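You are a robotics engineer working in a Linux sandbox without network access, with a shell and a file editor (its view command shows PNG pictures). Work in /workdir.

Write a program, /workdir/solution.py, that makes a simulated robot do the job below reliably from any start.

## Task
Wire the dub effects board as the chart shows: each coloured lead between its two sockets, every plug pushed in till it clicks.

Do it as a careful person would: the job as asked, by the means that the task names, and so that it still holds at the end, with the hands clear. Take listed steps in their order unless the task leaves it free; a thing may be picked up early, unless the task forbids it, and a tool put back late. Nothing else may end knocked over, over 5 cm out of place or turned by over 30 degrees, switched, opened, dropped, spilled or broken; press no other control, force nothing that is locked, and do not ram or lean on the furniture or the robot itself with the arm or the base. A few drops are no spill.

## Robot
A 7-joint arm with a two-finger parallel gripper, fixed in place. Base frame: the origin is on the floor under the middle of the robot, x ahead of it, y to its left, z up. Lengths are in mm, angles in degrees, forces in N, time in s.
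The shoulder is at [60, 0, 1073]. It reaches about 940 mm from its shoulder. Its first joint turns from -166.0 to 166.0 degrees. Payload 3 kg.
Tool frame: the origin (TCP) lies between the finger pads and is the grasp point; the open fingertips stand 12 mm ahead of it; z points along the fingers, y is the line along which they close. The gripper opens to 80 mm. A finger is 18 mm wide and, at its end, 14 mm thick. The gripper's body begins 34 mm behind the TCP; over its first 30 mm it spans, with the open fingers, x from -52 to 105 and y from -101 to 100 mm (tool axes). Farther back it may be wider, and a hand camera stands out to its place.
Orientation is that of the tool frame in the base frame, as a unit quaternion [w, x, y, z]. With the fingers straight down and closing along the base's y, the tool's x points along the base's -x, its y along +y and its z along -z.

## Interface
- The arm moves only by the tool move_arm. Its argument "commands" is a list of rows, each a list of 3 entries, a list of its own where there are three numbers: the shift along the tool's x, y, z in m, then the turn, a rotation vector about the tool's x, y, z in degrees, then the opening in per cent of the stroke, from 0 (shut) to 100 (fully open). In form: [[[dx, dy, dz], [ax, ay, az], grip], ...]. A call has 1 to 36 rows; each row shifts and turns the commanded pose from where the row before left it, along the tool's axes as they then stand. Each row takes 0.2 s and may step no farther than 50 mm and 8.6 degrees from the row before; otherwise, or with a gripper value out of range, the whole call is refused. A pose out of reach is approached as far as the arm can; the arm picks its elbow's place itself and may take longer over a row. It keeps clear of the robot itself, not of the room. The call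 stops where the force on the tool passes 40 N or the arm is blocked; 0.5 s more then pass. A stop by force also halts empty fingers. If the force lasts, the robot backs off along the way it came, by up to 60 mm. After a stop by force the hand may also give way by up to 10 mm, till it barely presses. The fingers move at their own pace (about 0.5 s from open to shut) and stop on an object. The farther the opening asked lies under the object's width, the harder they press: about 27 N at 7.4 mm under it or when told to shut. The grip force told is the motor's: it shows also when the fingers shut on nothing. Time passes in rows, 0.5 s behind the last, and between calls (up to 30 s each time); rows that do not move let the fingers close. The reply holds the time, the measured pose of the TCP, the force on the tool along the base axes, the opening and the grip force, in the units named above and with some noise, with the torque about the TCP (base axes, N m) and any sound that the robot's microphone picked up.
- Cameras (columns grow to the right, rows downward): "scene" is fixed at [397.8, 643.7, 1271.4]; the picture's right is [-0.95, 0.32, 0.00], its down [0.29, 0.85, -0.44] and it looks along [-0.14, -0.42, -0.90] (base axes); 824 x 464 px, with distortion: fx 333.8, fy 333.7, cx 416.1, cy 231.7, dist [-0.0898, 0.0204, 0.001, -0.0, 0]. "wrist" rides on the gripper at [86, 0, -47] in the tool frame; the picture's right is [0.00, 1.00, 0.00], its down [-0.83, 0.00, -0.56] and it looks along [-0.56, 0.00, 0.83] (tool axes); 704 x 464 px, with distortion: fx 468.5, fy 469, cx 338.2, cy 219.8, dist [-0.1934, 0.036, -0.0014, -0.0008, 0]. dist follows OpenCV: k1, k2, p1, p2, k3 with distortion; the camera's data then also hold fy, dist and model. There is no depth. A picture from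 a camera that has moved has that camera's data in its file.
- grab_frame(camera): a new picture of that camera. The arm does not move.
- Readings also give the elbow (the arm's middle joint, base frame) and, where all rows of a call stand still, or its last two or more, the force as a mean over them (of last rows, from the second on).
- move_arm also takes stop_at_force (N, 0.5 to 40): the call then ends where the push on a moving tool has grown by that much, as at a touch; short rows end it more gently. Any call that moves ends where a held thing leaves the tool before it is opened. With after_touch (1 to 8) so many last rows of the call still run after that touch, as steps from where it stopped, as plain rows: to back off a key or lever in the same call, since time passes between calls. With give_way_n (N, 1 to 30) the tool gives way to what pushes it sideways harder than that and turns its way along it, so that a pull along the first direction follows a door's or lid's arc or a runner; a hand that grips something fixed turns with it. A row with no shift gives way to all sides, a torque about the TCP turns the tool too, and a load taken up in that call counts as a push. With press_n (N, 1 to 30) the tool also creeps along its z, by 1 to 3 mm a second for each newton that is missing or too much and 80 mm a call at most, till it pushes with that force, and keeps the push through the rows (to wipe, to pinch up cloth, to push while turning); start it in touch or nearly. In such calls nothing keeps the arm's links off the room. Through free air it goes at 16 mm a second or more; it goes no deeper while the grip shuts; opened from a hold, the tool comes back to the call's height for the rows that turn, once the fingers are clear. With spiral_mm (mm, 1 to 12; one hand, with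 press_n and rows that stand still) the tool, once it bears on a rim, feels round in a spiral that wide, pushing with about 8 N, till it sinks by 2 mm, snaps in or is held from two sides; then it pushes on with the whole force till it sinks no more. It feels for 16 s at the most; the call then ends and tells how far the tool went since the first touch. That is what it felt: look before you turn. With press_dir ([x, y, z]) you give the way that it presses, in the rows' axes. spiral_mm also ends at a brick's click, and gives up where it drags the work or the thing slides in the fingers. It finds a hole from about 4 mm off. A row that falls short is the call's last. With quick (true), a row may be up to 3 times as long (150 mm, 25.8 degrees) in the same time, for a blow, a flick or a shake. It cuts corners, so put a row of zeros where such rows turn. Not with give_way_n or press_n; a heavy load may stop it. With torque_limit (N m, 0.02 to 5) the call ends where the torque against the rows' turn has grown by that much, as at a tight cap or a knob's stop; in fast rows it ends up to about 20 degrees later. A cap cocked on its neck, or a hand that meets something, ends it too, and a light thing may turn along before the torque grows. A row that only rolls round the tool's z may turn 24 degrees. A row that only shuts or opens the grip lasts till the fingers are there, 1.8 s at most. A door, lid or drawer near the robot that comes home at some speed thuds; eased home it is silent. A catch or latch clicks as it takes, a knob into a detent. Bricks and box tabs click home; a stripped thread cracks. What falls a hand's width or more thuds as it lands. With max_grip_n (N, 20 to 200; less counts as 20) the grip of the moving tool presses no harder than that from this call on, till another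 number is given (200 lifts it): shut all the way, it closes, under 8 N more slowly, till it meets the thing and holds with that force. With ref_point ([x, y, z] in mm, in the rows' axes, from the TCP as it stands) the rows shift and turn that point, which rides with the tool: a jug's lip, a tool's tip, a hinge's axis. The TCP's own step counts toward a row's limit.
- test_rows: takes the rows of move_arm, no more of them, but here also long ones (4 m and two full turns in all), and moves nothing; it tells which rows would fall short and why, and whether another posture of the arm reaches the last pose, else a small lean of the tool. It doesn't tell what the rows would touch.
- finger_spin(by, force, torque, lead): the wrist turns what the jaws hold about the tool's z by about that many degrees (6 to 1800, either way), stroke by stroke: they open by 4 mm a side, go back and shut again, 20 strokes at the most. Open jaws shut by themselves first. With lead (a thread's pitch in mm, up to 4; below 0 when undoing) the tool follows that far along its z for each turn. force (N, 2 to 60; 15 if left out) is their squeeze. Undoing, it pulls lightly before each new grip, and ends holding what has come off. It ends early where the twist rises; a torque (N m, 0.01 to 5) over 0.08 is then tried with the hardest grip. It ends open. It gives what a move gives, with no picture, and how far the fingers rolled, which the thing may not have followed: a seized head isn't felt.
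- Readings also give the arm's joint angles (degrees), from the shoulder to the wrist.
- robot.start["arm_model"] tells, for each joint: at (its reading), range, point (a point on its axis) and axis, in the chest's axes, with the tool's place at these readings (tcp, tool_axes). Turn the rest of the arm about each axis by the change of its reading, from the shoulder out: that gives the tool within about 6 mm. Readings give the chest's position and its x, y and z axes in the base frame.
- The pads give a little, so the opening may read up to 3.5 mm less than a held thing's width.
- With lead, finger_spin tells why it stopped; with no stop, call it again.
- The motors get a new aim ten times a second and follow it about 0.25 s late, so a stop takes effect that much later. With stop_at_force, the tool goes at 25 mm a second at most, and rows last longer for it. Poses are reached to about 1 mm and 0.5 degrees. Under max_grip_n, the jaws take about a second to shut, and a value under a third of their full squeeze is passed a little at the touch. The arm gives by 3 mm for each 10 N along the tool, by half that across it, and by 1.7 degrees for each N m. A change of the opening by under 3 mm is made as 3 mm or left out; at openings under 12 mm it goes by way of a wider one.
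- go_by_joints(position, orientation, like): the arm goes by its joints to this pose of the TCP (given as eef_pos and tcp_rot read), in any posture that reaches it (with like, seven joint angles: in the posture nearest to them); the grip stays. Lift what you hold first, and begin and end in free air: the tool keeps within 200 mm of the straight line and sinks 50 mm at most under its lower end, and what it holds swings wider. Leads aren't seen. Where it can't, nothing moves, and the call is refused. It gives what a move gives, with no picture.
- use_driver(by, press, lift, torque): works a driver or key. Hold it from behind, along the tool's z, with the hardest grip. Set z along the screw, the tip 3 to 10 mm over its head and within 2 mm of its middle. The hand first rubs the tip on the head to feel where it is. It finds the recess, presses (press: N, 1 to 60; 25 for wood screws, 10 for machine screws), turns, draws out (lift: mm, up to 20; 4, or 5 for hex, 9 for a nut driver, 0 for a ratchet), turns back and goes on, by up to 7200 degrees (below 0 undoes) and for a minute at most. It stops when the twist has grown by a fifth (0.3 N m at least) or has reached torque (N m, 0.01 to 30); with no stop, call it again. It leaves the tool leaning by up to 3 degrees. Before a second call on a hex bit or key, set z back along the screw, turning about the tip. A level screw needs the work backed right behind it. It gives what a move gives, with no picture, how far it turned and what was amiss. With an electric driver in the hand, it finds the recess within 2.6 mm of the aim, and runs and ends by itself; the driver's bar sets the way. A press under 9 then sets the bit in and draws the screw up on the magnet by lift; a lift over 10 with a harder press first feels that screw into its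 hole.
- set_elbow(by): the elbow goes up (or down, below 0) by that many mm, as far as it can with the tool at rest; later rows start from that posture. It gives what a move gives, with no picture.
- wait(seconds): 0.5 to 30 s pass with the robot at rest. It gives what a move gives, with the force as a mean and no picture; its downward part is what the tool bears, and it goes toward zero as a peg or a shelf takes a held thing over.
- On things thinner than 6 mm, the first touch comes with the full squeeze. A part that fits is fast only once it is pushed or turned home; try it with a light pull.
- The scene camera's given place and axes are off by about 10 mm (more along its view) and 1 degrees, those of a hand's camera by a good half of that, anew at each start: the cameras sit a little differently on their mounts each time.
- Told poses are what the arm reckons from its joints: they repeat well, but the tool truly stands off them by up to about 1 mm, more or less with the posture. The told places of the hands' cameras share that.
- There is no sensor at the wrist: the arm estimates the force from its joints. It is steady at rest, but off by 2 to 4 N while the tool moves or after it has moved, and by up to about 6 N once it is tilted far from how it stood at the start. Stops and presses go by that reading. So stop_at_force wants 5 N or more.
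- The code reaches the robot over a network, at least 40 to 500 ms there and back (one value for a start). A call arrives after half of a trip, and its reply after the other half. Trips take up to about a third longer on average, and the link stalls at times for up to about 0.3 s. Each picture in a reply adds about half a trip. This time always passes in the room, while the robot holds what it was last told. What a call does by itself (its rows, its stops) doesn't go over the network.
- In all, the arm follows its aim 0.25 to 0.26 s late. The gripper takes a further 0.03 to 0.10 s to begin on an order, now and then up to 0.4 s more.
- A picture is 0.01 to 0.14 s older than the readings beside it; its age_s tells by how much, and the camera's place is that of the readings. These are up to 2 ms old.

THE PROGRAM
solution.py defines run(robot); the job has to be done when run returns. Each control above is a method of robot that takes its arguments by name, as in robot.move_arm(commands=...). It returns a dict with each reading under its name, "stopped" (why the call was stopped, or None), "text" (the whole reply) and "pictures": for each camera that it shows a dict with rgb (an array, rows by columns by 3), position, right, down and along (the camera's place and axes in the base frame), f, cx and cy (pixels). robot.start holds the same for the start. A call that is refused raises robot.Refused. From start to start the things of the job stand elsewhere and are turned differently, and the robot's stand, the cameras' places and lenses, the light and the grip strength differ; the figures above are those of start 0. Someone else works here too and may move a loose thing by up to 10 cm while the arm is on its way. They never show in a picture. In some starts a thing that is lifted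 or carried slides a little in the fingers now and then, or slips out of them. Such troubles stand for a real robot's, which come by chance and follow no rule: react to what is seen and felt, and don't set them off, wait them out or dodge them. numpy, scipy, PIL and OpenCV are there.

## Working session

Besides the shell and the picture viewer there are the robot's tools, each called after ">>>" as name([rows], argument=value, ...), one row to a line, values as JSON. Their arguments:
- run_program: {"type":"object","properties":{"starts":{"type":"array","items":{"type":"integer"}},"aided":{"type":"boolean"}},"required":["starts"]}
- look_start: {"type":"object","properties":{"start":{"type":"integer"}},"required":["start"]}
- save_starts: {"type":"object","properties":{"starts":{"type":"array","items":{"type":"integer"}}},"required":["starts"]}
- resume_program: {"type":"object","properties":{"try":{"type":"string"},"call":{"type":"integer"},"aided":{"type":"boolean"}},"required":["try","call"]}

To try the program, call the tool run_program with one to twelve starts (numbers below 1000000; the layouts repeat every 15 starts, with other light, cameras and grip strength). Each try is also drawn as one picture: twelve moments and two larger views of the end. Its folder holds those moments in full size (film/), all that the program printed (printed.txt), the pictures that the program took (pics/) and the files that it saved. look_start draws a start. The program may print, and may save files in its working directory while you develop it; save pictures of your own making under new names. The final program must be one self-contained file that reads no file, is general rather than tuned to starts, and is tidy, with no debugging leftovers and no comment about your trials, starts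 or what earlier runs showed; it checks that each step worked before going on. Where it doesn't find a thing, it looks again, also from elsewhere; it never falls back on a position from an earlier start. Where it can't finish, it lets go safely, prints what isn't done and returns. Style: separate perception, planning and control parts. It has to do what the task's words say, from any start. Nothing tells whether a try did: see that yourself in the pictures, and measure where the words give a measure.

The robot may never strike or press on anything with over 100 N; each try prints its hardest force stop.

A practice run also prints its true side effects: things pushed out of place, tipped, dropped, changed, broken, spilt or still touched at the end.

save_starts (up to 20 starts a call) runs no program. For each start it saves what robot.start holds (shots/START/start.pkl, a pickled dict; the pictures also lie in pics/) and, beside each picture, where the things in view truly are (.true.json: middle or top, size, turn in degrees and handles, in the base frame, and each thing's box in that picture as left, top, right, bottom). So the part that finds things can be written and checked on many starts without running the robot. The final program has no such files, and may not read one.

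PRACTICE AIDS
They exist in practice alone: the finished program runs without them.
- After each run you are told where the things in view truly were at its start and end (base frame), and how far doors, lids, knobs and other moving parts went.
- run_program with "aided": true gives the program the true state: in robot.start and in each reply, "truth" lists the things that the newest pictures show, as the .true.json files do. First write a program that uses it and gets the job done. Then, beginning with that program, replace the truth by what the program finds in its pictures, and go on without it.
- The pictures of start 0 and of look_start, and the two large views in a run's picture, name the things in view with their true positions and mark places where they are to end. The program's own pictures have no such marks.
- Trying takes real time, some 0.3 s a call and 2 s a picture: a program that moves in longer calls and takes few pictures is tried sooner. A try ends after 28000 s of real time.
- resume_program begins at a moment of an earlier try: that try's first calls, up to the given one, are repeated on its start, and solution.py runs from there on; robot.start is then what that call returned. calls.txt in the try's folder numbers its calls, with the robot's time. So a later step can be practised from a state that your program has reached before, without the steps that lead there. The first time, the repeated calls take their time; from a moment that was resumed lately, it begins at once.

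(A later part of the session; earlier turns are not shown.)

```bash
cd /workdir && cut -c1-200 runs/025_start110/notes.txt | grep -v "   !"; head -40 runs/025_start110/moves.txt | cut -c1-170
```

```text
[7] held_plug sw5 reach52.1 grip(-6.6,6.3) tip[-2.2 -0.3 58.2] sc1.45 n2 T:sw55 reach42.1 grip(-7.3,16.3) tip[27.3 -0.2 40.2]
[12] END t650 at(-254,-32,163) F(2,-1,-3) gap24.2 q(-15,23,78,140,27,28,-99) cpu2
[1]  move_arm 1 t635 aim[-204.3  -35.    58.6] at[-204.5  -35.1   58.4] F[ 1.1 -1.2 -1.3] gap14.0 q(57,20,11,131,-34,42,-39)  
[3] measure_grip/withdraw move_arm 1 t636 aim[-204.5  -35.1   58.4] at[-203.3  -34.8   70.9] F[ 2.5  0.6 -3.8] gap14.0 q(56,18,12,132,-33,43,-41)  stopped in row 1: the f
[4] measure_grip/withdraw move_arm 2 t638 aim[-203.3  -34.8   70.9] at[-204.3  -35.6   59.5] F[ 0.3 -0.4  2.2] gap14.0 q(57,20,12,131,-34,42,-39)  
[5] measure_grip/withdraw move_arm 9 t640 aim[-203.3  -34.8   58.9] at[-259.1  -35.5   58.8] F[ 0.4 -0.7  0. ] gap14.0 q(10,32,53,140,14,13,-91)  
[6] measure_grip/withdraw move_arm 1 t642 aim[-258.3  -34.8   58.9] at[-259.3  -34.9   83.4] F[-0.4 -1.1 -1.3] gap14.0 q(6,29,58,140,15,16,-90)  
[8] withdraw move_arm 3 t646 aim[-258.3  -34.8   83.4] at[-259.8  -35.5  139.9] F[ 1.2  0.2 -3.8] gap14.0 q(-5,21,70,141,22,24,-92)  
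[11]  move_arm 1 t647 aim[-258.3  -34.8  140. ] at[-259.9  -35.2  139.5] F[ 1.3  0.1 -3.2] gap24.2 q(-4,21,70,141,22,24,-92) thud 
[12]  move_arm 6 t650 aim[-258.3  -34.8  140. ] at[-253.7  -32.1  163.2] F[ 1.8  0.6 -3.2] gap24.2 q(-15,23,78,140,27,28,-99)  stopped in row 4: the force on the tool 
```

```bash
cd /workdir; ls; ls src dev runs; wc -l src/*; cat dev/build.sh
```

```text
dev
pics
runs
shots
solution.py
src
start0
tmp
dev:
base.py
build.sh
cam.py
e1.py
e2.py
e3.py
e4.py
e5.py
e6.py
e7.py
exp_push.py
heldset.py
load.py
mont.py
notes.sh
proto.py
rec.py
resume.sh
show.py
sub.py
trace.py

runs:
002_start1
003_start0
004_start0
005_start0
006_start0
008_start10
008_start14
008_start19
008_start2
008_start20
008_start21
008_start27
008_start33
008_start7
008_start8
009_start0
010_start0
010_start19
010_start27
010_start7
011_start0
011_start19
012_start0
013_start0
014_start0
014_start1
014_start2
014_start3
015_start2
015_start3
015_start4
015_start5
015_start6
015_start7
015_start8
015_start9
016_start8
017_start10
017_start11
017_start12
017_start13
017_start14
017_start15
017_start16
017_start37
017_start39
017_start9
018_start15
019_start15
020_start15
021_start100
021_start101
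021_start102
021_start103
021_start104
021_start105
021_start106
021_start107
021_start108
021_start109
021_start110
021_start111
022_start108
023_start109
024_start110
025_start110

src:
00_head.py
10_geometry.py
20_view.py
30_board.py
35_chart.py
40_plugs.py
50_sockets.py
60_plan.py
70_arm.py
80_hand.py
90_job.py
   61 src/00_head.py
  144 src/10_geometry.py
   99 src/20_view.py
  126 src/30_board.py
   45 src/35_chart.py
  316 src/40_plugs.py
   25 src/50_sockets.py
  270 src/60_plan.py
  126 src/70_arm.py
  229 src/80_hand.py
  373 src/90_job.py
 1814 total
#!/bin/bash
cd /workdir
python3 - "$1" <<'P'
import glob,sys
parts=[open(p).read().strip('\n') for p in sorted(glob.glob('src/*.py'))]
if sys.argv[1]!='final': parts.append(open('dev/trace.py').read())
open('solution.py','w').write('\n\n\n'.join(parts)+'\n')
P
python3 -c "import solution" && wc -l solution.py
```

```bash
cd /workdir; cat src/70_arm.py src/80_hand.py
```

```text
# --------------------------------------------------------------------------- control: the arm

class Setback(Exception):
    """A step didn't work. The job goes on from what the pictures then show."""


TROUBLES = (Setback, ValueError, cv2.error)     # the last two: a fit to a picture that gives it no hold


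class Arm:
    """Moves the tool through poses, keeping track of the pose that it was last told to hold."""

    MOST_ROWS = 36

    def __init__(self, robot):
        self.robot = robot
        self.reading = robot.start
        self.aim = self.pose
        self.opening = self.gap
        self.mount, self.table_colour = np.zeros(6), None
        self.heard = ""

    @property
    def pose(self):
        w, x, y, z = self.reading["tcp_rot"]
        return Pose(np.array(self.reading["eef_pos"], float), Rotation.from_quat([x, y, z, w]).as_matrix())

    @property
    def force(self):
        return np.array(self.reading["contact_force"], float)

    @property
    def gap(self):
        return float(self.reading["finger_gap"])

    @property
    def joints(self):
        return self.reading["joint angles"]

    @property
    def clicks(self):
        return self.heard.count("snap")

    def steps(self, poses, step, swing):
        """The way from the aim through the poses, in steps of `step` mm and `swing` degrees at most."""
        way = [self.aim]
        for goal in poses:
            start = way[-1]
            spin = Rotation.from_matrix(start.axes.T @ goal.axes).as_rotvec()
            count = np.ceil(max(np.linalg.norm(goal.at - start.at) / step, np.degrees(np.linalg.norm(spin)) / swing, 1))
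            for part in np.arange(1, count + 1) / count:
                axes = start.axes @ Rotation.from_rotvec(part * spin).as_matrix()
                way.append(Pose(start.at + part * (goal.at - start.at), axes))
        return way[1:]

    def send(self, way, **options):
        """One call along the way; False if something stopped the tool or it fell short."""
        rows = [[(start.local(end.at) / 1000).tolist(),
                 Rotation.from_matrix(start.axes.T @ end.axes).as_rotvec(degrees=True).tolist(),
                 min(self.opening / 0.8, 100.0)] for start, end in zip([self.aim] + way, way)]
        try:
            self.reading = self.robot.move_arm(commands=rows, **options)
        except self.robot.Refused as refusal:
            raise Setback(f"a move was refused ({refusal})") from refusal
        self.heard += str(self.reading.get("heard") or "")
        give = 8 + 0.5 * np.linalg.norm(self.force)
        there = (not self.reading["stopped"] and "out of reach" not in self.reading["text"]
                 and np.linalg.norm(self.pose.at - way[-1].at) < give)
        self.aim = way[-1] if there else self.pose
        return there

    def move(self, *poses, step=40.0, swing=8.0, **options):
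        way = self.steps(poses, step, swing)
        calls = [way[first:first + self.MOST_ROWS] for first in range(0, len(way), self.MOST_ROWS)]
        return all(self.send(call, **options) for call in calls)

    def rise(self, by, **options):
        return self.move(self.aim.shifted(UP * by), **options)

    def glide(self, *poses, step):
        """Go through the poses with a gentle start and stop, so that a hanging lead doesn't swing."""
        fine, way, done = self.steps(poses, 1.0, 7.0 / step), [], 0.0
        while done < len(fine):
            done += min(step, step * (len(way) + 1) / 6, np.sqrt(step / 3 * (len(fine) - done)) + 0.3)
            way.append(fine[int(np.clip(done - 1, 0, len(fine) - 1))])
        return self.move(*way, step=45.0, swing=8.5)

    def path_to(self, goal, z):
        """Poses that lead up to the height z, across, and down to the goal."""
        start = self.aim.raised_to(z)
        return [start, *turning_path(start, goal.raised_to(z), self.joints[6]), goal]

    def travel(self, goal, z, **options):
        return self.move(*self.path_to(goal, z), goal, **options)

    def rest(self, rows=1, **options):
        return self.send([self.aim] * rows, **options)

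    def open_to(self, gap):
        self.opening = gap
        return self.rest()

    def settle(self):
        """In free air: come to rest and count from there, which takes the arm's small lag out."""
        self.rest()
        self.aim = self.pose

    def bear(self, force, most=4.0):
        """One step towards bearing down with this force, or pulling if it is below 0, giving way sideways."""
        sideways = np.clip(SIDE_GIVE * self.force[:2], -1.5, 1.5)
        self.move(self.aim.shifted(np.r_[sideways, np.clip(AXIAL_GIVE * (self.force[2] - force), -most, most)]))

    def centre_elbow(self):
        """In free air: bring an elbow that has drifted to the side back over the line to the tool."""
        if abs(self.joints[2]) > 27:
            like = [heading(self.aim.at - SHOULDER_AT), 20.0, 0.0, 110.0, 0.0, 55.0, wrist_angle(self.aim)]
            with suppress(self.robot.Refused):
                self.reading = self.robot.go_by_joints(position=self.reading["eef_pos"],
                                                       orientation=self.reading["tcp_rot"], like=like)
                self.aim = self.pose

    def look(self, camera="wrist"):
        picture = self.robot.grab_frame(camera=camera)["pictures"][camera]
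        return View(picture, self.mount, self.table_colour) if camera == "wrist" else View(picture)


# ------------------------------------------------------------------- control: handling a plug

FEEL_FORCE, BEND_FORCE, PUSH_FORCE = 9.0, 15.0, 21.0
EASING_DOWN = (20, 16, 13, 10, 7, 4.5, 2.8, 1.6, 0.7, 0)        # heights on the last stretch to a grasp
WIGGLES = ((1.5, 3.0), (2.5, 3.0), (3.0, 5.0))      # roll and pitch, from gentle to firm
# Ways out from under a cord that hangs on the hand: along its pull, away from the camera, a twist, a lean.
ESCAPES = ((0, 55, 0, 30), (10, 40, -30, 40), (35, 0, 0, 20), (0, 40, 60, 30), (60, 0, -30, 0))
# Where a socket may be from where the pin is aimed: towards the camera, and to the side.
LIKELY_MISSES = ((0, 0), (-1.4, 2.3), (-1.4, -2.3), (2.7, 0), (-2.7, 0), (1.4, 2.3), (1.4, -2.3), (-5.2, 0), (5.2, 0))


class Hand:
    """The steps of handling a plug. Each checks its outcome and raises Setback if it isn't right."""

    def __init__(self, arm, board):
        self.arm, self.board = arm, board

    def z(self, height):
        return self.board.at[2] + height

    def go(self, goal):
        """Travel with an empty hand."""
        if self.arm.aim.at[2] > self.z(FREE_TRAVEL - 20):
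            self.arm.centre_elbow()
        if not self.arm.travel(goal, self.z(FREE_TRAVEL)):
            raise Setback("the arm didn't get there")

    def view(self, target, turned, lean, distance):
        """A picture of the target, from the robot's side of it but for `turned` degrees."""
        self.go(view_pose(target, self.board.yaw - 90 + turned, lean, distance))
        return self.arm.look()

    def check_carried(self, arrived=True):
        if not 12.0 < self.arm.gap < 15.3:
            raise Setback("the fingers don't hold just a plug's barrel")
        if not arrived:
            raise Setback("the plug's way was blocked")

    def carry(self, goal, height):
        self.withdraw(self.z(height))
        self.check_carried(self.arm.travel(goal, self.z(height), step=25))

    def measure_grip(self, colour, expected, spread):
        """The held plug in the tool frame, from pictures at two or, in doubt, three heights."""
        views = [self.arm.look().seen_from(self.arm.pose)]
        for _ in range(2):
            self.withdraw(self.arm.aim.at[2] + 25)
            self.check_carried()
            views.append(self.arm.look().seen_from(self.arm.pose))
            held = held_plug(views, colour, expected, np.array(spread))
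            if held.score > 1.08:
                break
        if held.score < 0.6:
            raise Setback("the held plug isn't seen clearly")
        return held

    def hover(self, grasp, height):
        """Go above the grasp with the fingers open for it."""
        self.arm.opening = grasp.opening
        above = grasp.pose.shifted(UP * height)
        if np.linalg.norm((above.at - self.arm.aim.at)[:2]) > 25:
            self.go(above)
        elif not self.arm.travel(above, self.arm.aim.at[2]):
            raise Setback("the arm didn't get there")

    def ease_down(self, grasp):
        """Lower the fingers to the grasp, bending a cord that arches under them; returns the height to aim at."""
        arm = self.arm
        arm.move(grasp.entry.shifted(25 * UP), step=15)
        arm.move(*[grasp.entry.shifted(UP * height) for height in EASING_DOWN], stop_at_force=7)
        for _ in range(10):
            short, give = arm.pose.at[2] - grasp.entry.at[2], max(arm.pose.at[2] - arm.aim.at[2] - 1.0, 0.0)
            if short < grasp.leeway:
                return max(short, 0.0) + 0.7 - give
            if arm.force[2] > BEND_FORCE - 2:
                break
            arm.bear(BEND_FORCE)
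        raise Setback("something is in the fingers' way")

    def pick(self, grasp):
        """Ease the fingers down and round the plug, shut them and lift it off; returns where they shut."""
        arm, height = self.arm, self.ease_down(grasp)
        entry, pose = grasp.entry.shifted(UP * height), grasp.pose.shifted(UP * height)
        if np.linalg.norm(entry.at - pose.at) > 1:
            # The fingertips mustn't drag on the table, nor ride up on a barrel that they shove.
            z = entry.at[2] + (-0.7 if grasp.shove.any() else 1.3)
            across = [each.shifted(UP * (z - each.at[2])) for each in (entry, entry, pose)]
            arm.move(*across, step=3, stop_at_force=10)
        if np.linalg.norm((arm.pose.at - pose.at)[:2]) > 4 or not arm.move(pose, step=4, stop_at_force=10):
            raise Setback("something is in the fingers' way")
        if not arm.open_to(0.0):
            arm.rise(1.0)
            arm.rest()
        self.check_carried()
        shut_at = arm.pose
        self.check_carried(arm.rise(40, step=15))
        return shut_at

    def swing_upright(self, held, side, height):
        """Turn the plug between the pads by easing its tip against the outer pedal's wall."""
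        arm, path = self.arm, pivot_path(self.board, held, side)
        outward = -level(self.board.inward(side))
        self.carry(path[0].shifted(12 * outward + 30 * UP), height)
        self.check_carried(arm.move(path[0].shifted(12 * outward), step=15))
        self.check_carried(arm.move(*path, step=3, swing=3))
        self.check_carried(arm.move(arm.aim.shifted(10 * outward), arm.aim.shifted(10 * outward + 15 * UP), step=8))

    def lay_out(self, side, hanging, *descent):
        """Let the lead hang, then bring the plug over its socket so that the other one lands on the table."""
        arm, board = self.arm, self.board
        self.withdraw(self.z(OVER_LOOPS))
        here = np.sign(board.local(arm.aim.at)[0])
        if here == side:
            start = arm.aim.raised_to(self.z(FREE_TRAVEL))
            path = [start, *turning_path(start, hanging, arm.joints[6])]
        else:
            start = Pose(board.point(here * 220, WALL_V, LEAD_CLEARS_BOARD), tool_axes(arm.aim.yaw))
            across = Pose(board.point(side * 220, WALL_V, LEAD_CLEARS_BOARD), hanging.axes)
            path = [start, *turning_path(start, across, arm.joints[6]), hanging]
        self.check_carried(arm.glide(*path, step=22))
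        self.check_carried(arm.rest(3))
        self.check_carried(arm.glide(*descent, step=15))

    def feed_pin(self, socket, held, yaw):
        """Lower the pin into the socket. If it meets the rim, lift it and try round about."""
        arm = self.arm

        def at(height, ahead=0.0, aside=0.0):
            pose = over_socket(self.board, socket, held, yaw, height)
            return pose.shifted(ahead * level(yaw) + aside * level(yaw + 90))

        self.check_carried(arm.travel(at(45), arm.aim.at[2], step=20))
        self.check_carried(arm.move(at(7), step=8, stop_at_force=10))
        arm.settle()
        for miss in LIKELY_MISSES:
            if arm.move(at(4, *miss), at(-11, *miss), step=2.5, stop_at_force=7):
                return
            for _ in range(3):      # on the rim's slope, the pin slips in as the hand gives way
                arm.bear(FEEL_FORCE)
                self.check_carried()
                if arm.pose.at[2] < at(-7.5).at[2]:
                    return
            arm.move(at(5, *miss), step=5)
        raise Setback("the pin didn't find the socket")

    def wiggle(self, mouth, roll, pitch):
        """Swing the hand once round a narrow cone that stands on the socket's mouth."""
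        aim = self.arm.aim
        cone = [aim.turned(aim.axes[:, 0], roll * sind(phase), mouth).turned(aim.axes[:, 1], pitch * cosd(phase), mouth)
                for phase in range(0, 361, 45)]
        self.arm.move(*cone, aim, swing=2.5)

    def push_home(self, socket, wiggles=WIGGLES):
        """Push the plug down its socket, wiggling it where it binds; True if it clicks."""
        arm, mouth = self.arm, self.board.socket(socket)
        wiggles, clicks, force = list(wiggles), arm.clicks, PUSH_FORCE
        for _ in range(24):
            before = arm.pose.at[2]
            arm.bear(force)
            binds = arm.clicks == clicks and arm.force[2] > force - 5 and arm.pose.at[2] > before - 0.7
            if arm.pose.at[2] < mouth[2] + FINGER_END + 5 or (binds and not wiggles):
                break
            if binds:
                self.wiggle(mouth, *wiggles.pop(0))
                force += 2.5        # cords under the hand take up some of the push
            if arm.clicks > clicks:     # the click comes a little before the seat
                arm.bear(force)
                arm.bear(force)
                break
        arm.bear(3.0, most=9.0)
        return arm.clicks > clicks

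    def grip_standing(self, socket, height, yaw):
        """From just above it, grip a plug that stands in a socket; returns it in the tool frame."""
        arm = self.arm
        arm.open_to(RELEASE_OPENING)
        grip = over_socket(self.board, socket, UPRIGHT, yaw, height - PIN_LENGTH)
        arm.move(grip, step=5, stop_at_force=15)
        if arm.pose.at[2] > grip.at[2] + 7:
            raise Setback("something is in the fingers' way")
        arm.open_to(0.0)
        self.check_carried()
        plug = standing_plug(self.board, socket, height).seen_from(arm.pose)
        return held_as(plug.swing, plug.reach, plug.offset)

    def pull_out(self, socket):
        """Draw the gripped plug straight out of its socket."""
        arm = self.arm
        for _ in range(16):
            if arm.pose.at[2] > self.board.socket(socket)[2] + 52:
                break
            arm.bear(-PUSH_FORCE)
        self.check_carried(arm.rise(50, step=8))

    def withdraw(self, top):
        """Rise to this height; where a lead hangs on the hand, draw the hand out from under it."""
        arm, pull = self.arm, np.zeros(3)
        for along, back, twist, lean in ESCAPES:
            if arm.aim.at[2] >= top or arm.move(arm.aim.raised_to(top), step=25, stop_at_force=7):
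                return
            taut = arm.force
            arm.rise(-12, step=6, stop_at_force=7)
            pull += taut - arm.force
            way = along * level(heading(pull)) - back * level(arm.aim.yaw)
            out = Pose(arm.aim.at + way, tool_axes(arm.aim.yaw + twist, lean))
            if above_ground(self.board, out.world(hand_points(arm.opening)), 10.0).min() > 10:
                arm.move(out, step=10, swing=6, stop_at_force=10)
        arm.move(arm.aim.raised_to(top), step=4)

    def release(self):
        """Let go of a standing plug; returns a close picture of it."""
        self.arm.open_to(RELEASE_OPENING)
        self.arm.rise(70, step=4, stop_at_force=6)
        view = self.arm.look()
        self.withdraw(self.z(FREE_TRAVEL))
        return view

    def put_down(self, place, height):
        """Carry whatever the fingers hold to a place on the table, `height` up or more, and leave it there."""
        arm = self.arm
        arm.move(arm.aim.raised_to(self.z(height)), step=20, stop_at_force=15)
        above = place.shifted(UP * min(arm.aim.at[2] - place.at[2], 75))
        trail = 0.5 * max(arm.aim.at[2] - self.z(FREE_TRAVEL), 0.0)       # so that a hanging lead isn't heaped
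        outside = above.shifted(trail * np.sign(self.board.local(place.at)[0]) * self.board.axes[:, 0])
        arm.move(*arm.path_to(outside, arm.aim.at[2])[:-1], above, step=20)
        arm.move(place.shifted(4 * UP), step=3.5, stop_at_force=6)
        arm.open_to(45.0)
        arm.rise(60, step=15)
```

```bash
cd /workdir; cat src/90_job.py
```

```text
# ------------------------------------------------------------------------------------ the job

# Views, as (u, v, turned, lean, distance), that fix the board and the hand camera's mount.
SURVEY_VIEWS = ((0, 40, 0, -28, 230), (-60, 40, 55, 0, 260), (0, 40, 0, 14, 260), (60, 40, -55, 0, 260))
# Places (u, v) round which lost leads are looked for.
SEARCH_PLACES = ((-330, 0), (330, 0), (0, 20), (-520, 0), (520, 0), (-400, 160), (400, 160), (0, -130))
# How far (swing, reach, offset) a held plug tends to be from what is expected of it.
SPREAD_PICKED, SPREAD_SWUNG = (5, 2, 1.5), (2.2, 2.2, 1.5)
SPREAD_CARRIED, SPREAD_UPSET = (2.5, 1.4, 0.8), (6, 3, 2)
TRIES_PER_LEAD, ROUNDS = 8, 4


def side_of(socket):
    return 1 if SOCKETS[socket][0] > 0 else -1


class Job:
    """Keeps track of which plugs are home, and chooses the next step from that and from what it sees."""

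    def __init__(self, robot):
        self.arm = Arm(robot)
        self.board = self.hand = None
        self.wiring = {}
        self.home = set()           # sockets whose plug has clicked
        self.loose = {}             # socket: how far above home a plug stands that hasn't
        self.last_seen = {}         # colour: where a free plug of it was
        self.views, self.others = [], []    # the last look round, and the other plugs that it showed
        self.picked_yaw = 0.0       # how the plug that was last picked up lay
        self.failed_grasps, self.failed_pushes = [], {socket: [] for socket in SOCKETS}

    # ---- finding things

    def find_board(self):
        """Fix the board's pose and the hand camera's mount, starting from the scene camera's picture."""
        arm = self.arm
        arm.opening = 80.0
        for attempt in range(4):
            board, fit = spot_board(arm.look("scene"), USUAL_TOP_HEIGHT)
            if fit < 0.3:
                arm.move(arm.aim.turned(UP, 25, SHOULDER_AT).raised_to(USUAL_TOP_HEIGHT + LEAD_LANDS))
                continue
            views = [Hand(arm, board).view(board.point(0, 20), 15 * attempt, -15, 350)]
            board, _ = spot_board(views[0], USUAL_TOP_HEIGHT, board)
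            for u, v, turned, lean, distance in SURVEY_VIEWS:
                pose = view_pose(board.point(u, v), board.yaw - 90 + turned, lean, distance + 20 * attempt)
                arm.move(pose, pose)
                views.append(arm.look())
            board, mount, good_views = calibrate(views, board)
            if good_views >= 3:
                self.board, self.hand = board, Hand(arm, board)
                arm.mount, arm.table_colour = mount, table_colour(views, board)
                return
        raise Setback("the board wasn't found")

    def find_wiring(self):
        """Read the chart until two pictures agree."""
        readings = []
        for u, distance in product((0, 50, -50, 130, -130), (400, 440)):
            wiring = read_chart(self.hand.view(self.board.point(u, 330, 80), 0, 32, distance))
            if wiring and wiring in readings:
                self.wiring = wiring
                return
            readings.append(wiring)
        raise Setback("the chart couldn't be read")

    def standing(self, but=None):
        return [standing_plug(self.board, socket, self.loose.get(socket, 0.0))
                for socket in self.home | set(self.loose) if socket != but]

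    def free_plugs(self, views, colour):
        """The plugs of a colour that the views show outside the sockets, likeliest first."""
        taken = np.array([plug.middle for plug in self.standing()]).reshape(-1, 3)

        def possible(points):
            apart = np.linalg.norm(points[..., None, :2] - taken[:, :2], axis=-1).min(axis=-1, initial=np.inf)
            return (above_ground(self.board, points, 4.0 * (len(views) == 1)) > BARREL_RADIUS - 3) & (apart > 11)

        count = 2 - sum(socket in self.home or socket in self.loose for socket in self.wiring[colour])
        plugs = find_plugs(views, colour, self.board.table_z, possible) if count else []
        for plug in plugs:      # what seems to float may be a chance match of two cords
            plug.score -= 0.12 * ramp(above_ground(self.board, plug.at(PLUG_BALLS[:, 0])).min(), 8, 20)
        return [plug for plug in best_first(plugs) if plug.score > 0.6][:count]

    def find_leads(self):
        """Note where each lead lies."""
        views = [self.hand.view(self.board.point(side * 350, 0, TABLE_TOP), -10 * side, -12, 390) for side in (-1, 1)]
        for colour in COLOURS:
            plugs = [plug for view in views for plug in self.free_plugs([view], colour)]
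            if plugs:
                self.last_seen[colour] = max(plugs, key=lambda plug: plug.score).middle

    def look_round(self, colour, place, turned):
        """Two pictures of a place; returns the colour's plugs there and notes all the others."""
        place = np.array([place[0], place[1], self.board.table_z])
        self.arm.opening = 80.0
        self.views = [self.hand.view(place, turned + half, -8, 340) for half in (-35, 35)]
        found = {each: self.free_plugs(self.views, each) for each in COLOURS}
        self.others = self.standing() + [plug for each in COLOURS if each != colour for plug in found[each]]
        return [fit_edges(self.views, colour, plug)[0] for plug in found[colour]]

    def choose_plug(self, colour, anchor, attempt):
        """A free plug of the colour that can be grasped, with its grasp; None if there is none."""
        places = [self.last_seen[colour]] if colour in self.last_seen else []
        if anchor:
            u, v = SOCKETS[anchor]
            places += [self.board.point(u + along, v + across) for along, across in
                       ((170 * side_of(anchor), 0), (0, 0), (-170 * side_of(anchor), 0), (0, -150))]
        else:
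            places += [self.board.point(u, v) for u, v in SEARCH_PLACES]
        for place in places:
            plugs = self.look_round(colour, place, (0, -20, 20)[attempt % 3])
            options = []
            for plug in plugs:
                others = self.others + [other for other in plugs if other is not plug]
                grasp = plan_grasp(self.board, plug, others, self.views, self.failed_grasps)
                if grasp and plug.score > 0.72 - 0.015 * attempt:
                    options.append((grasp.cost + 10 * (1 - plug.score), len(options), plug, grasp, others))
            if options:
                _, _, plug, grasp, self.others = min(options)
                return plug, grasp
            if anchor and any(plug.score > 0.75 for plug in plugs):
                break
        return None

    # ---- handling one plug

    def pick_up(self, colour, plug, grasp):
        """Check from close by that the plug is still there, then take it; returns it in the tool frame."""
        hand, arm = self.hand, self.arm

        def seen_again(height):
            hand.hover(grasp, height)
            view = arm.look()
            found = plug_again(view, colour, plug)
            if found is None or np.linalg.norm(found.middle - plug.middle) > 9:
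                raise Setback("the plug isn't where it was seen")
            return view, found

        self.last_seen[colour] = plug.middle
        try:
            close_view, _ = seen_again(110)
            plug = fit_edges(self.views + [close_view], colour, plug)[0]
            grasp = plan_grasp(self.board, plug, self.others, [close_view], self.failed_grasps) or grasp
            _, plug = seen_again(35)
            grasp = plan_grasp(self.board, plug, self.others, [close_view], self.failed_grasps) or grasp
            arm.aim = arm.pose
            arm.opening, self.picked_yaw = grasp.opening, grasp.pose.yaw
            taken = plug.seen_from(hand.pick(grasp).shifted(-grasp.shove))
        except Setback:
            self.failed_grasps.append(grasp)
            raise
        return hand.measure_grip(colour, taken, SPREAD_PICKED)

    def stand_upright(self, colour, held, side, height):
        """Swing the plug until it points along the fingers."""
        for _ in range(3):
            if not sits_well(held):
                raise Setback("the plug sits badly in the fingers")
            if held.swing < NEARLY_UPRIGHT:
                return held
            self.hand.swing_upright(held, side, height)
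            held, height = self.hand.measure_grip(colour, when_swung(held), SPREAD_SWUNG), 0
        raise Setback("the plug doesn't stay upright")

    def push_yaw(self, socket, held, side, turned=0.0):
        wanted = self.board.inward(side) + turned
        yaw = plan_push(self.board, socket, held, self.standing(but=socket), wanted, self.failed_pushes[socket])
        if yaw is None:
            raise Setback("the hand has no room at the socket")
        return yaw

    def insert(self, colour, socket, held, side):
        """Bring the upright plug over the socket, look at it once more, push it home and let go."""
        hand, spread = self.hand, SPREAD_CARRIED
        for _ in range(3):
            hand.carry(over_socket(self.board, socket, held, self.push_yaw(socket, held, side), 75), OVER_LOOPS)
            held = self.stand_upright(colour, hand.measure_grip(colour, held, spread), side, OVER_LOOPS)
            yaw, spread = self.push_yaw(socket, held, side), SPREAD_UPSET
            try:
                hand.carry(over_socket(self.board, socket, held, yaw, 80), OVER_LOOPS)
                hand.feed_pin(socket, held, yaw)
            except Setback:
                hand.check_carried(self.arm.rise(60, step=8))
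            else:
                if hand.push_home(socket):
                    return self.let_go_in(colour, socket)
                height = max(self.arm.pose.world(held.tip)[2] - standing_plug(self.board, socket).tip[2], 0.0)
                if height < PIN_LENGTH - 12:        # deep enough to stand while the fingers take a better hold
                    self.loose[socket] = height
                    held = hand.grip_standing(socket, height + 3, yaw)
                    if hand.push_home(socket):
                        return self.let_go_in(colour, socket)
                self.pull_out(socket)
            self.failed_pushes[socket].append(yaw)
        raise Setback("the plug didn't go in")

    def let_go_in(self, colour, socket):
        self.home.add(socket)
        self.loose.pop(socket, None)
        self.judge([self.hand.release()], colour, socket)

    def judge(self, views, colour, socket):
        """Bring the record of a socket in line with the pictures; returns the height of its plug."""
        height = height_in_socket(views, self.board, socket, colour)
        if height is not None and socket not in self.home:
            self.loose[socket] = height
        elif height is None and looks_empty(views, self.board, socket):
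            self.home.discard(socket)
            self.loose.pop(socket, None)
        return height

    def grip_in(self, socket, height, turned=0.0):
        """Go to the plug that stands in a socket and grip it; returns it in the tool frame."""
        yaw = self.push_yaw(socket, UPRIGHT, side_of(socket), turned)
        self.arm.opening = RELEASE_OPENING
        self.hand.go(over_socket(self.board, socket, UPRIGHT, yaw, height + 50))
        try:
            return self.hand.grip_standing(socket, height, yaw)
        except Setback:
            self.failed_pushes[socket].append(yaw)
            raise

    def pull_out(self, socket):
        self.hand.pull_out(socket)
        self.home.discard(socket)
        self.loose.pop(socket, None)

    def press_in(self, colour, socket):
        """Push home a plug that stands in its socket without having clicked; failing that, put it in afresh."""
        held = self.grip_in(socket, self.loose[socket])
        if self.hand.push_home(socket):
            return self.let_go_in(colour, socket)
        self.pull_out(socket)
        self.insert(colour, socket, held, side_of(socket))

    def anchor_lead(self, colour, held, lies, attempt, farther=0.0):
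        """Lay the lead out and put its first plug in."""
        socket, side = plan_anchor(self.wiring[colour], lies)
        path = lay_out_path(self.board, socket, side, farther, (0, -40, 30)[attempt % 3])
        self.hand.lay_out(side, *path)
        self.failed_grasps = []
        self.last_seen[colour] = path[0].at - side * farther * self.board.axes[:, 0]
        self.insert(colour, socket, held, side)

    def lay_out_afresh(self, colour, anchor, attempt):
        """Pull the first plug out again and lay the lead out farther off, turned so that it bends another way."""
        held = self.grip_in(anchor, 0.0, turned=45.0 * side_of(anchor))
        self.pull_out(anchor)
        self.hand.check_carried(self.arm.move(self.arm.aim.raised_to(self.hand.z(LEAD_HANGS)), stop_at_force=12))
        self.anchor_lead(colour, held, side_of(anchor), attempt, farther=90.0)

    def anchor_of(self, colour):
        return next((socket for socket in self.wiring[colour] if socket in self.home), None)

    def side_for(self, point, anchor):
        """The side of the board at which to handle a plug that is now at this point."""
        u = self.board.local(point)[0]
        return side_of(anchor) if anchor and abs(u) < WALL_U else np.sign(u)

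    def next_step(self, colour, attempt):
        """Put one more plug of the lead in."""
        sockets, anchor = self.wiring[colour], self.anchor_of(colour)
        for socket in sockets:
            if socket in self.loose:
                return self.press_in(colour, socket)
        choice = None if anchor and len(self.failed_grasps) >= 4 else self.choose_plug(colour, anchor, attempt)
        if choice is None and anchor is None:
            raise Setback("no plug of the lead can be grasped")
        if choice is None:
            return self.lay_out_afresh(colour, anchor, attempt)
        side = self.side_for(choice[0].middle, anchor)
        on_board = abs(self.board.local(choice[0].middle)[0]) < WALL_U
        held = self.pick_up(colour, *choice)
        if on_board and not anchor:
            raise Setback("the lead lies on the board")
        held = self.stand_upright(colour, held, side, OVER_LOOPS if on_board else LOW_CARRY)
        if anchor:
            self.insert(colour, next(socket for socket in sockets if socket != anchor), held, side)
        else:
            self.anchor_lead(colour, held, side, attempt)

    def recover(self, colour):
        """After a setback: put down what the fingers hold, rise, and see what the sockets hold."""
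        arm, anchor = self.arm, self.anchor_of(colour)
        on_board = abs(self.board.local(arm.pose.at)[0]) < WALL_U
        if arm.opening == 0 and arm.gap > 11:
            side = self.side_for(arm.pose.at, anchor)
            place = plan_resting_place(self.board, arm.pose, self.picked_yaw, side, anchor, self.others, self.views)
            self.hand.put_down(place, 0 if not on_board else OVER_LOOPS if anchor else LEAD_HANGS)
            self.last_seen[colour] = place.at
        elif arm.opening == 0:
            self.last_seen[colour] = arm.pose.at
            arm.open_to(RELEASE_OPENING)
        self.hand.withdraw(self.hand.z(FREE_TRAVEL))
        if on_board or "pop" in arm.heard:
            self.inspect()

    # ---- the whole

    def inspect(self):
        """Look at all the sockets from three sides; returns those whose clicked plug seems to stand proud."""
        self.arm.opening, self.arm.heard = 80.0, ""
        views = [self.hand.view(self.board.point(60 * side, 40), -50 * side, 10, 350) for side in (-1, 0, 1)]
        proud = []
        for colour in COLOURS:
            for socket in self.wiring[colour]:
                height = self.judge(views, colour, socket)
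                if socket in self.home and height is not None and height > 3.7:
                    proud.append((colour, socket))
        return proud

    def make_sure(self, colour, socket):
        """Look closer at a plug that seems to have lifted since it clicked, and push it back if it has."""
        views = [self.hand.view(self.board.socket(socket), turned, 10, 270) for turned in (-60, -20, 20, 60)]
        height = height_in_socket(views, self.board, socket, colour)
        if height is not None and height > 3.2:
            self.grip_in(socket, height)
            self.hand.push_home(socket, wiggles=())
            self.let_go_in(colour, socket)

    def unfinished(self):
        return [colour for colour in COLOURS if not self.wiring or not self.home.issuperset(self.wiring[colour])]

    def attempt(self, colour, step, *details):
        """Take a step with a lead; after a setback, get ready for the next."""
        try:
            step(colour, *details)
        except TROUBLES as trouble:
            print(f"{colour} lead: {trouble}; going on from there")
            with suppress(*TROUBLES):
                self.recover(colour)

    def wire(self, colour):
        self.failed_grasps = []
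        for attempt in range(TRIES_PER_LEAD):
            if colour in self.unfinished():
                self.attempt(colour, self.next_step, attempt)

    def do(self):
        self.find_board()
        self.find_wiring()
        self.find_leads()
        lying = {colour: self.board.local(place)[0] for colour, place in self.last_seen.items()}
        order = plan_order(self.wiring, lying)
        for _ in range(ROUNDS):
            for colour in order:
                self.wire(colour)
            proud = self.inspect()
            for colour, socket in proud:
                self.attempt(colour, self.make_sure, socket)
            if proud:
                self.inspect()
            if not self.unfinished():
                return

    def stand_clear(self):
        arm = self.arm
        if arm.opening == 0:
            arm.open_to(RELEASE_OPENING)
        arm.move(arm.aim.raised_to(USUAL_TOP_HEIGHT + LEAD_LANDS), step=20)


def run(robot):
    job = Job(robot)
    try:
        job.do()
    except TROUBLES as trouble:
        print(f"Stopped: {trouble}")
    with suppress(Setback):
        job.stand_clear()
    left = job.unfinished()
    print(f"Not done: the {', '.join(left)} lead" if left else "All five leads are wired.")
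```

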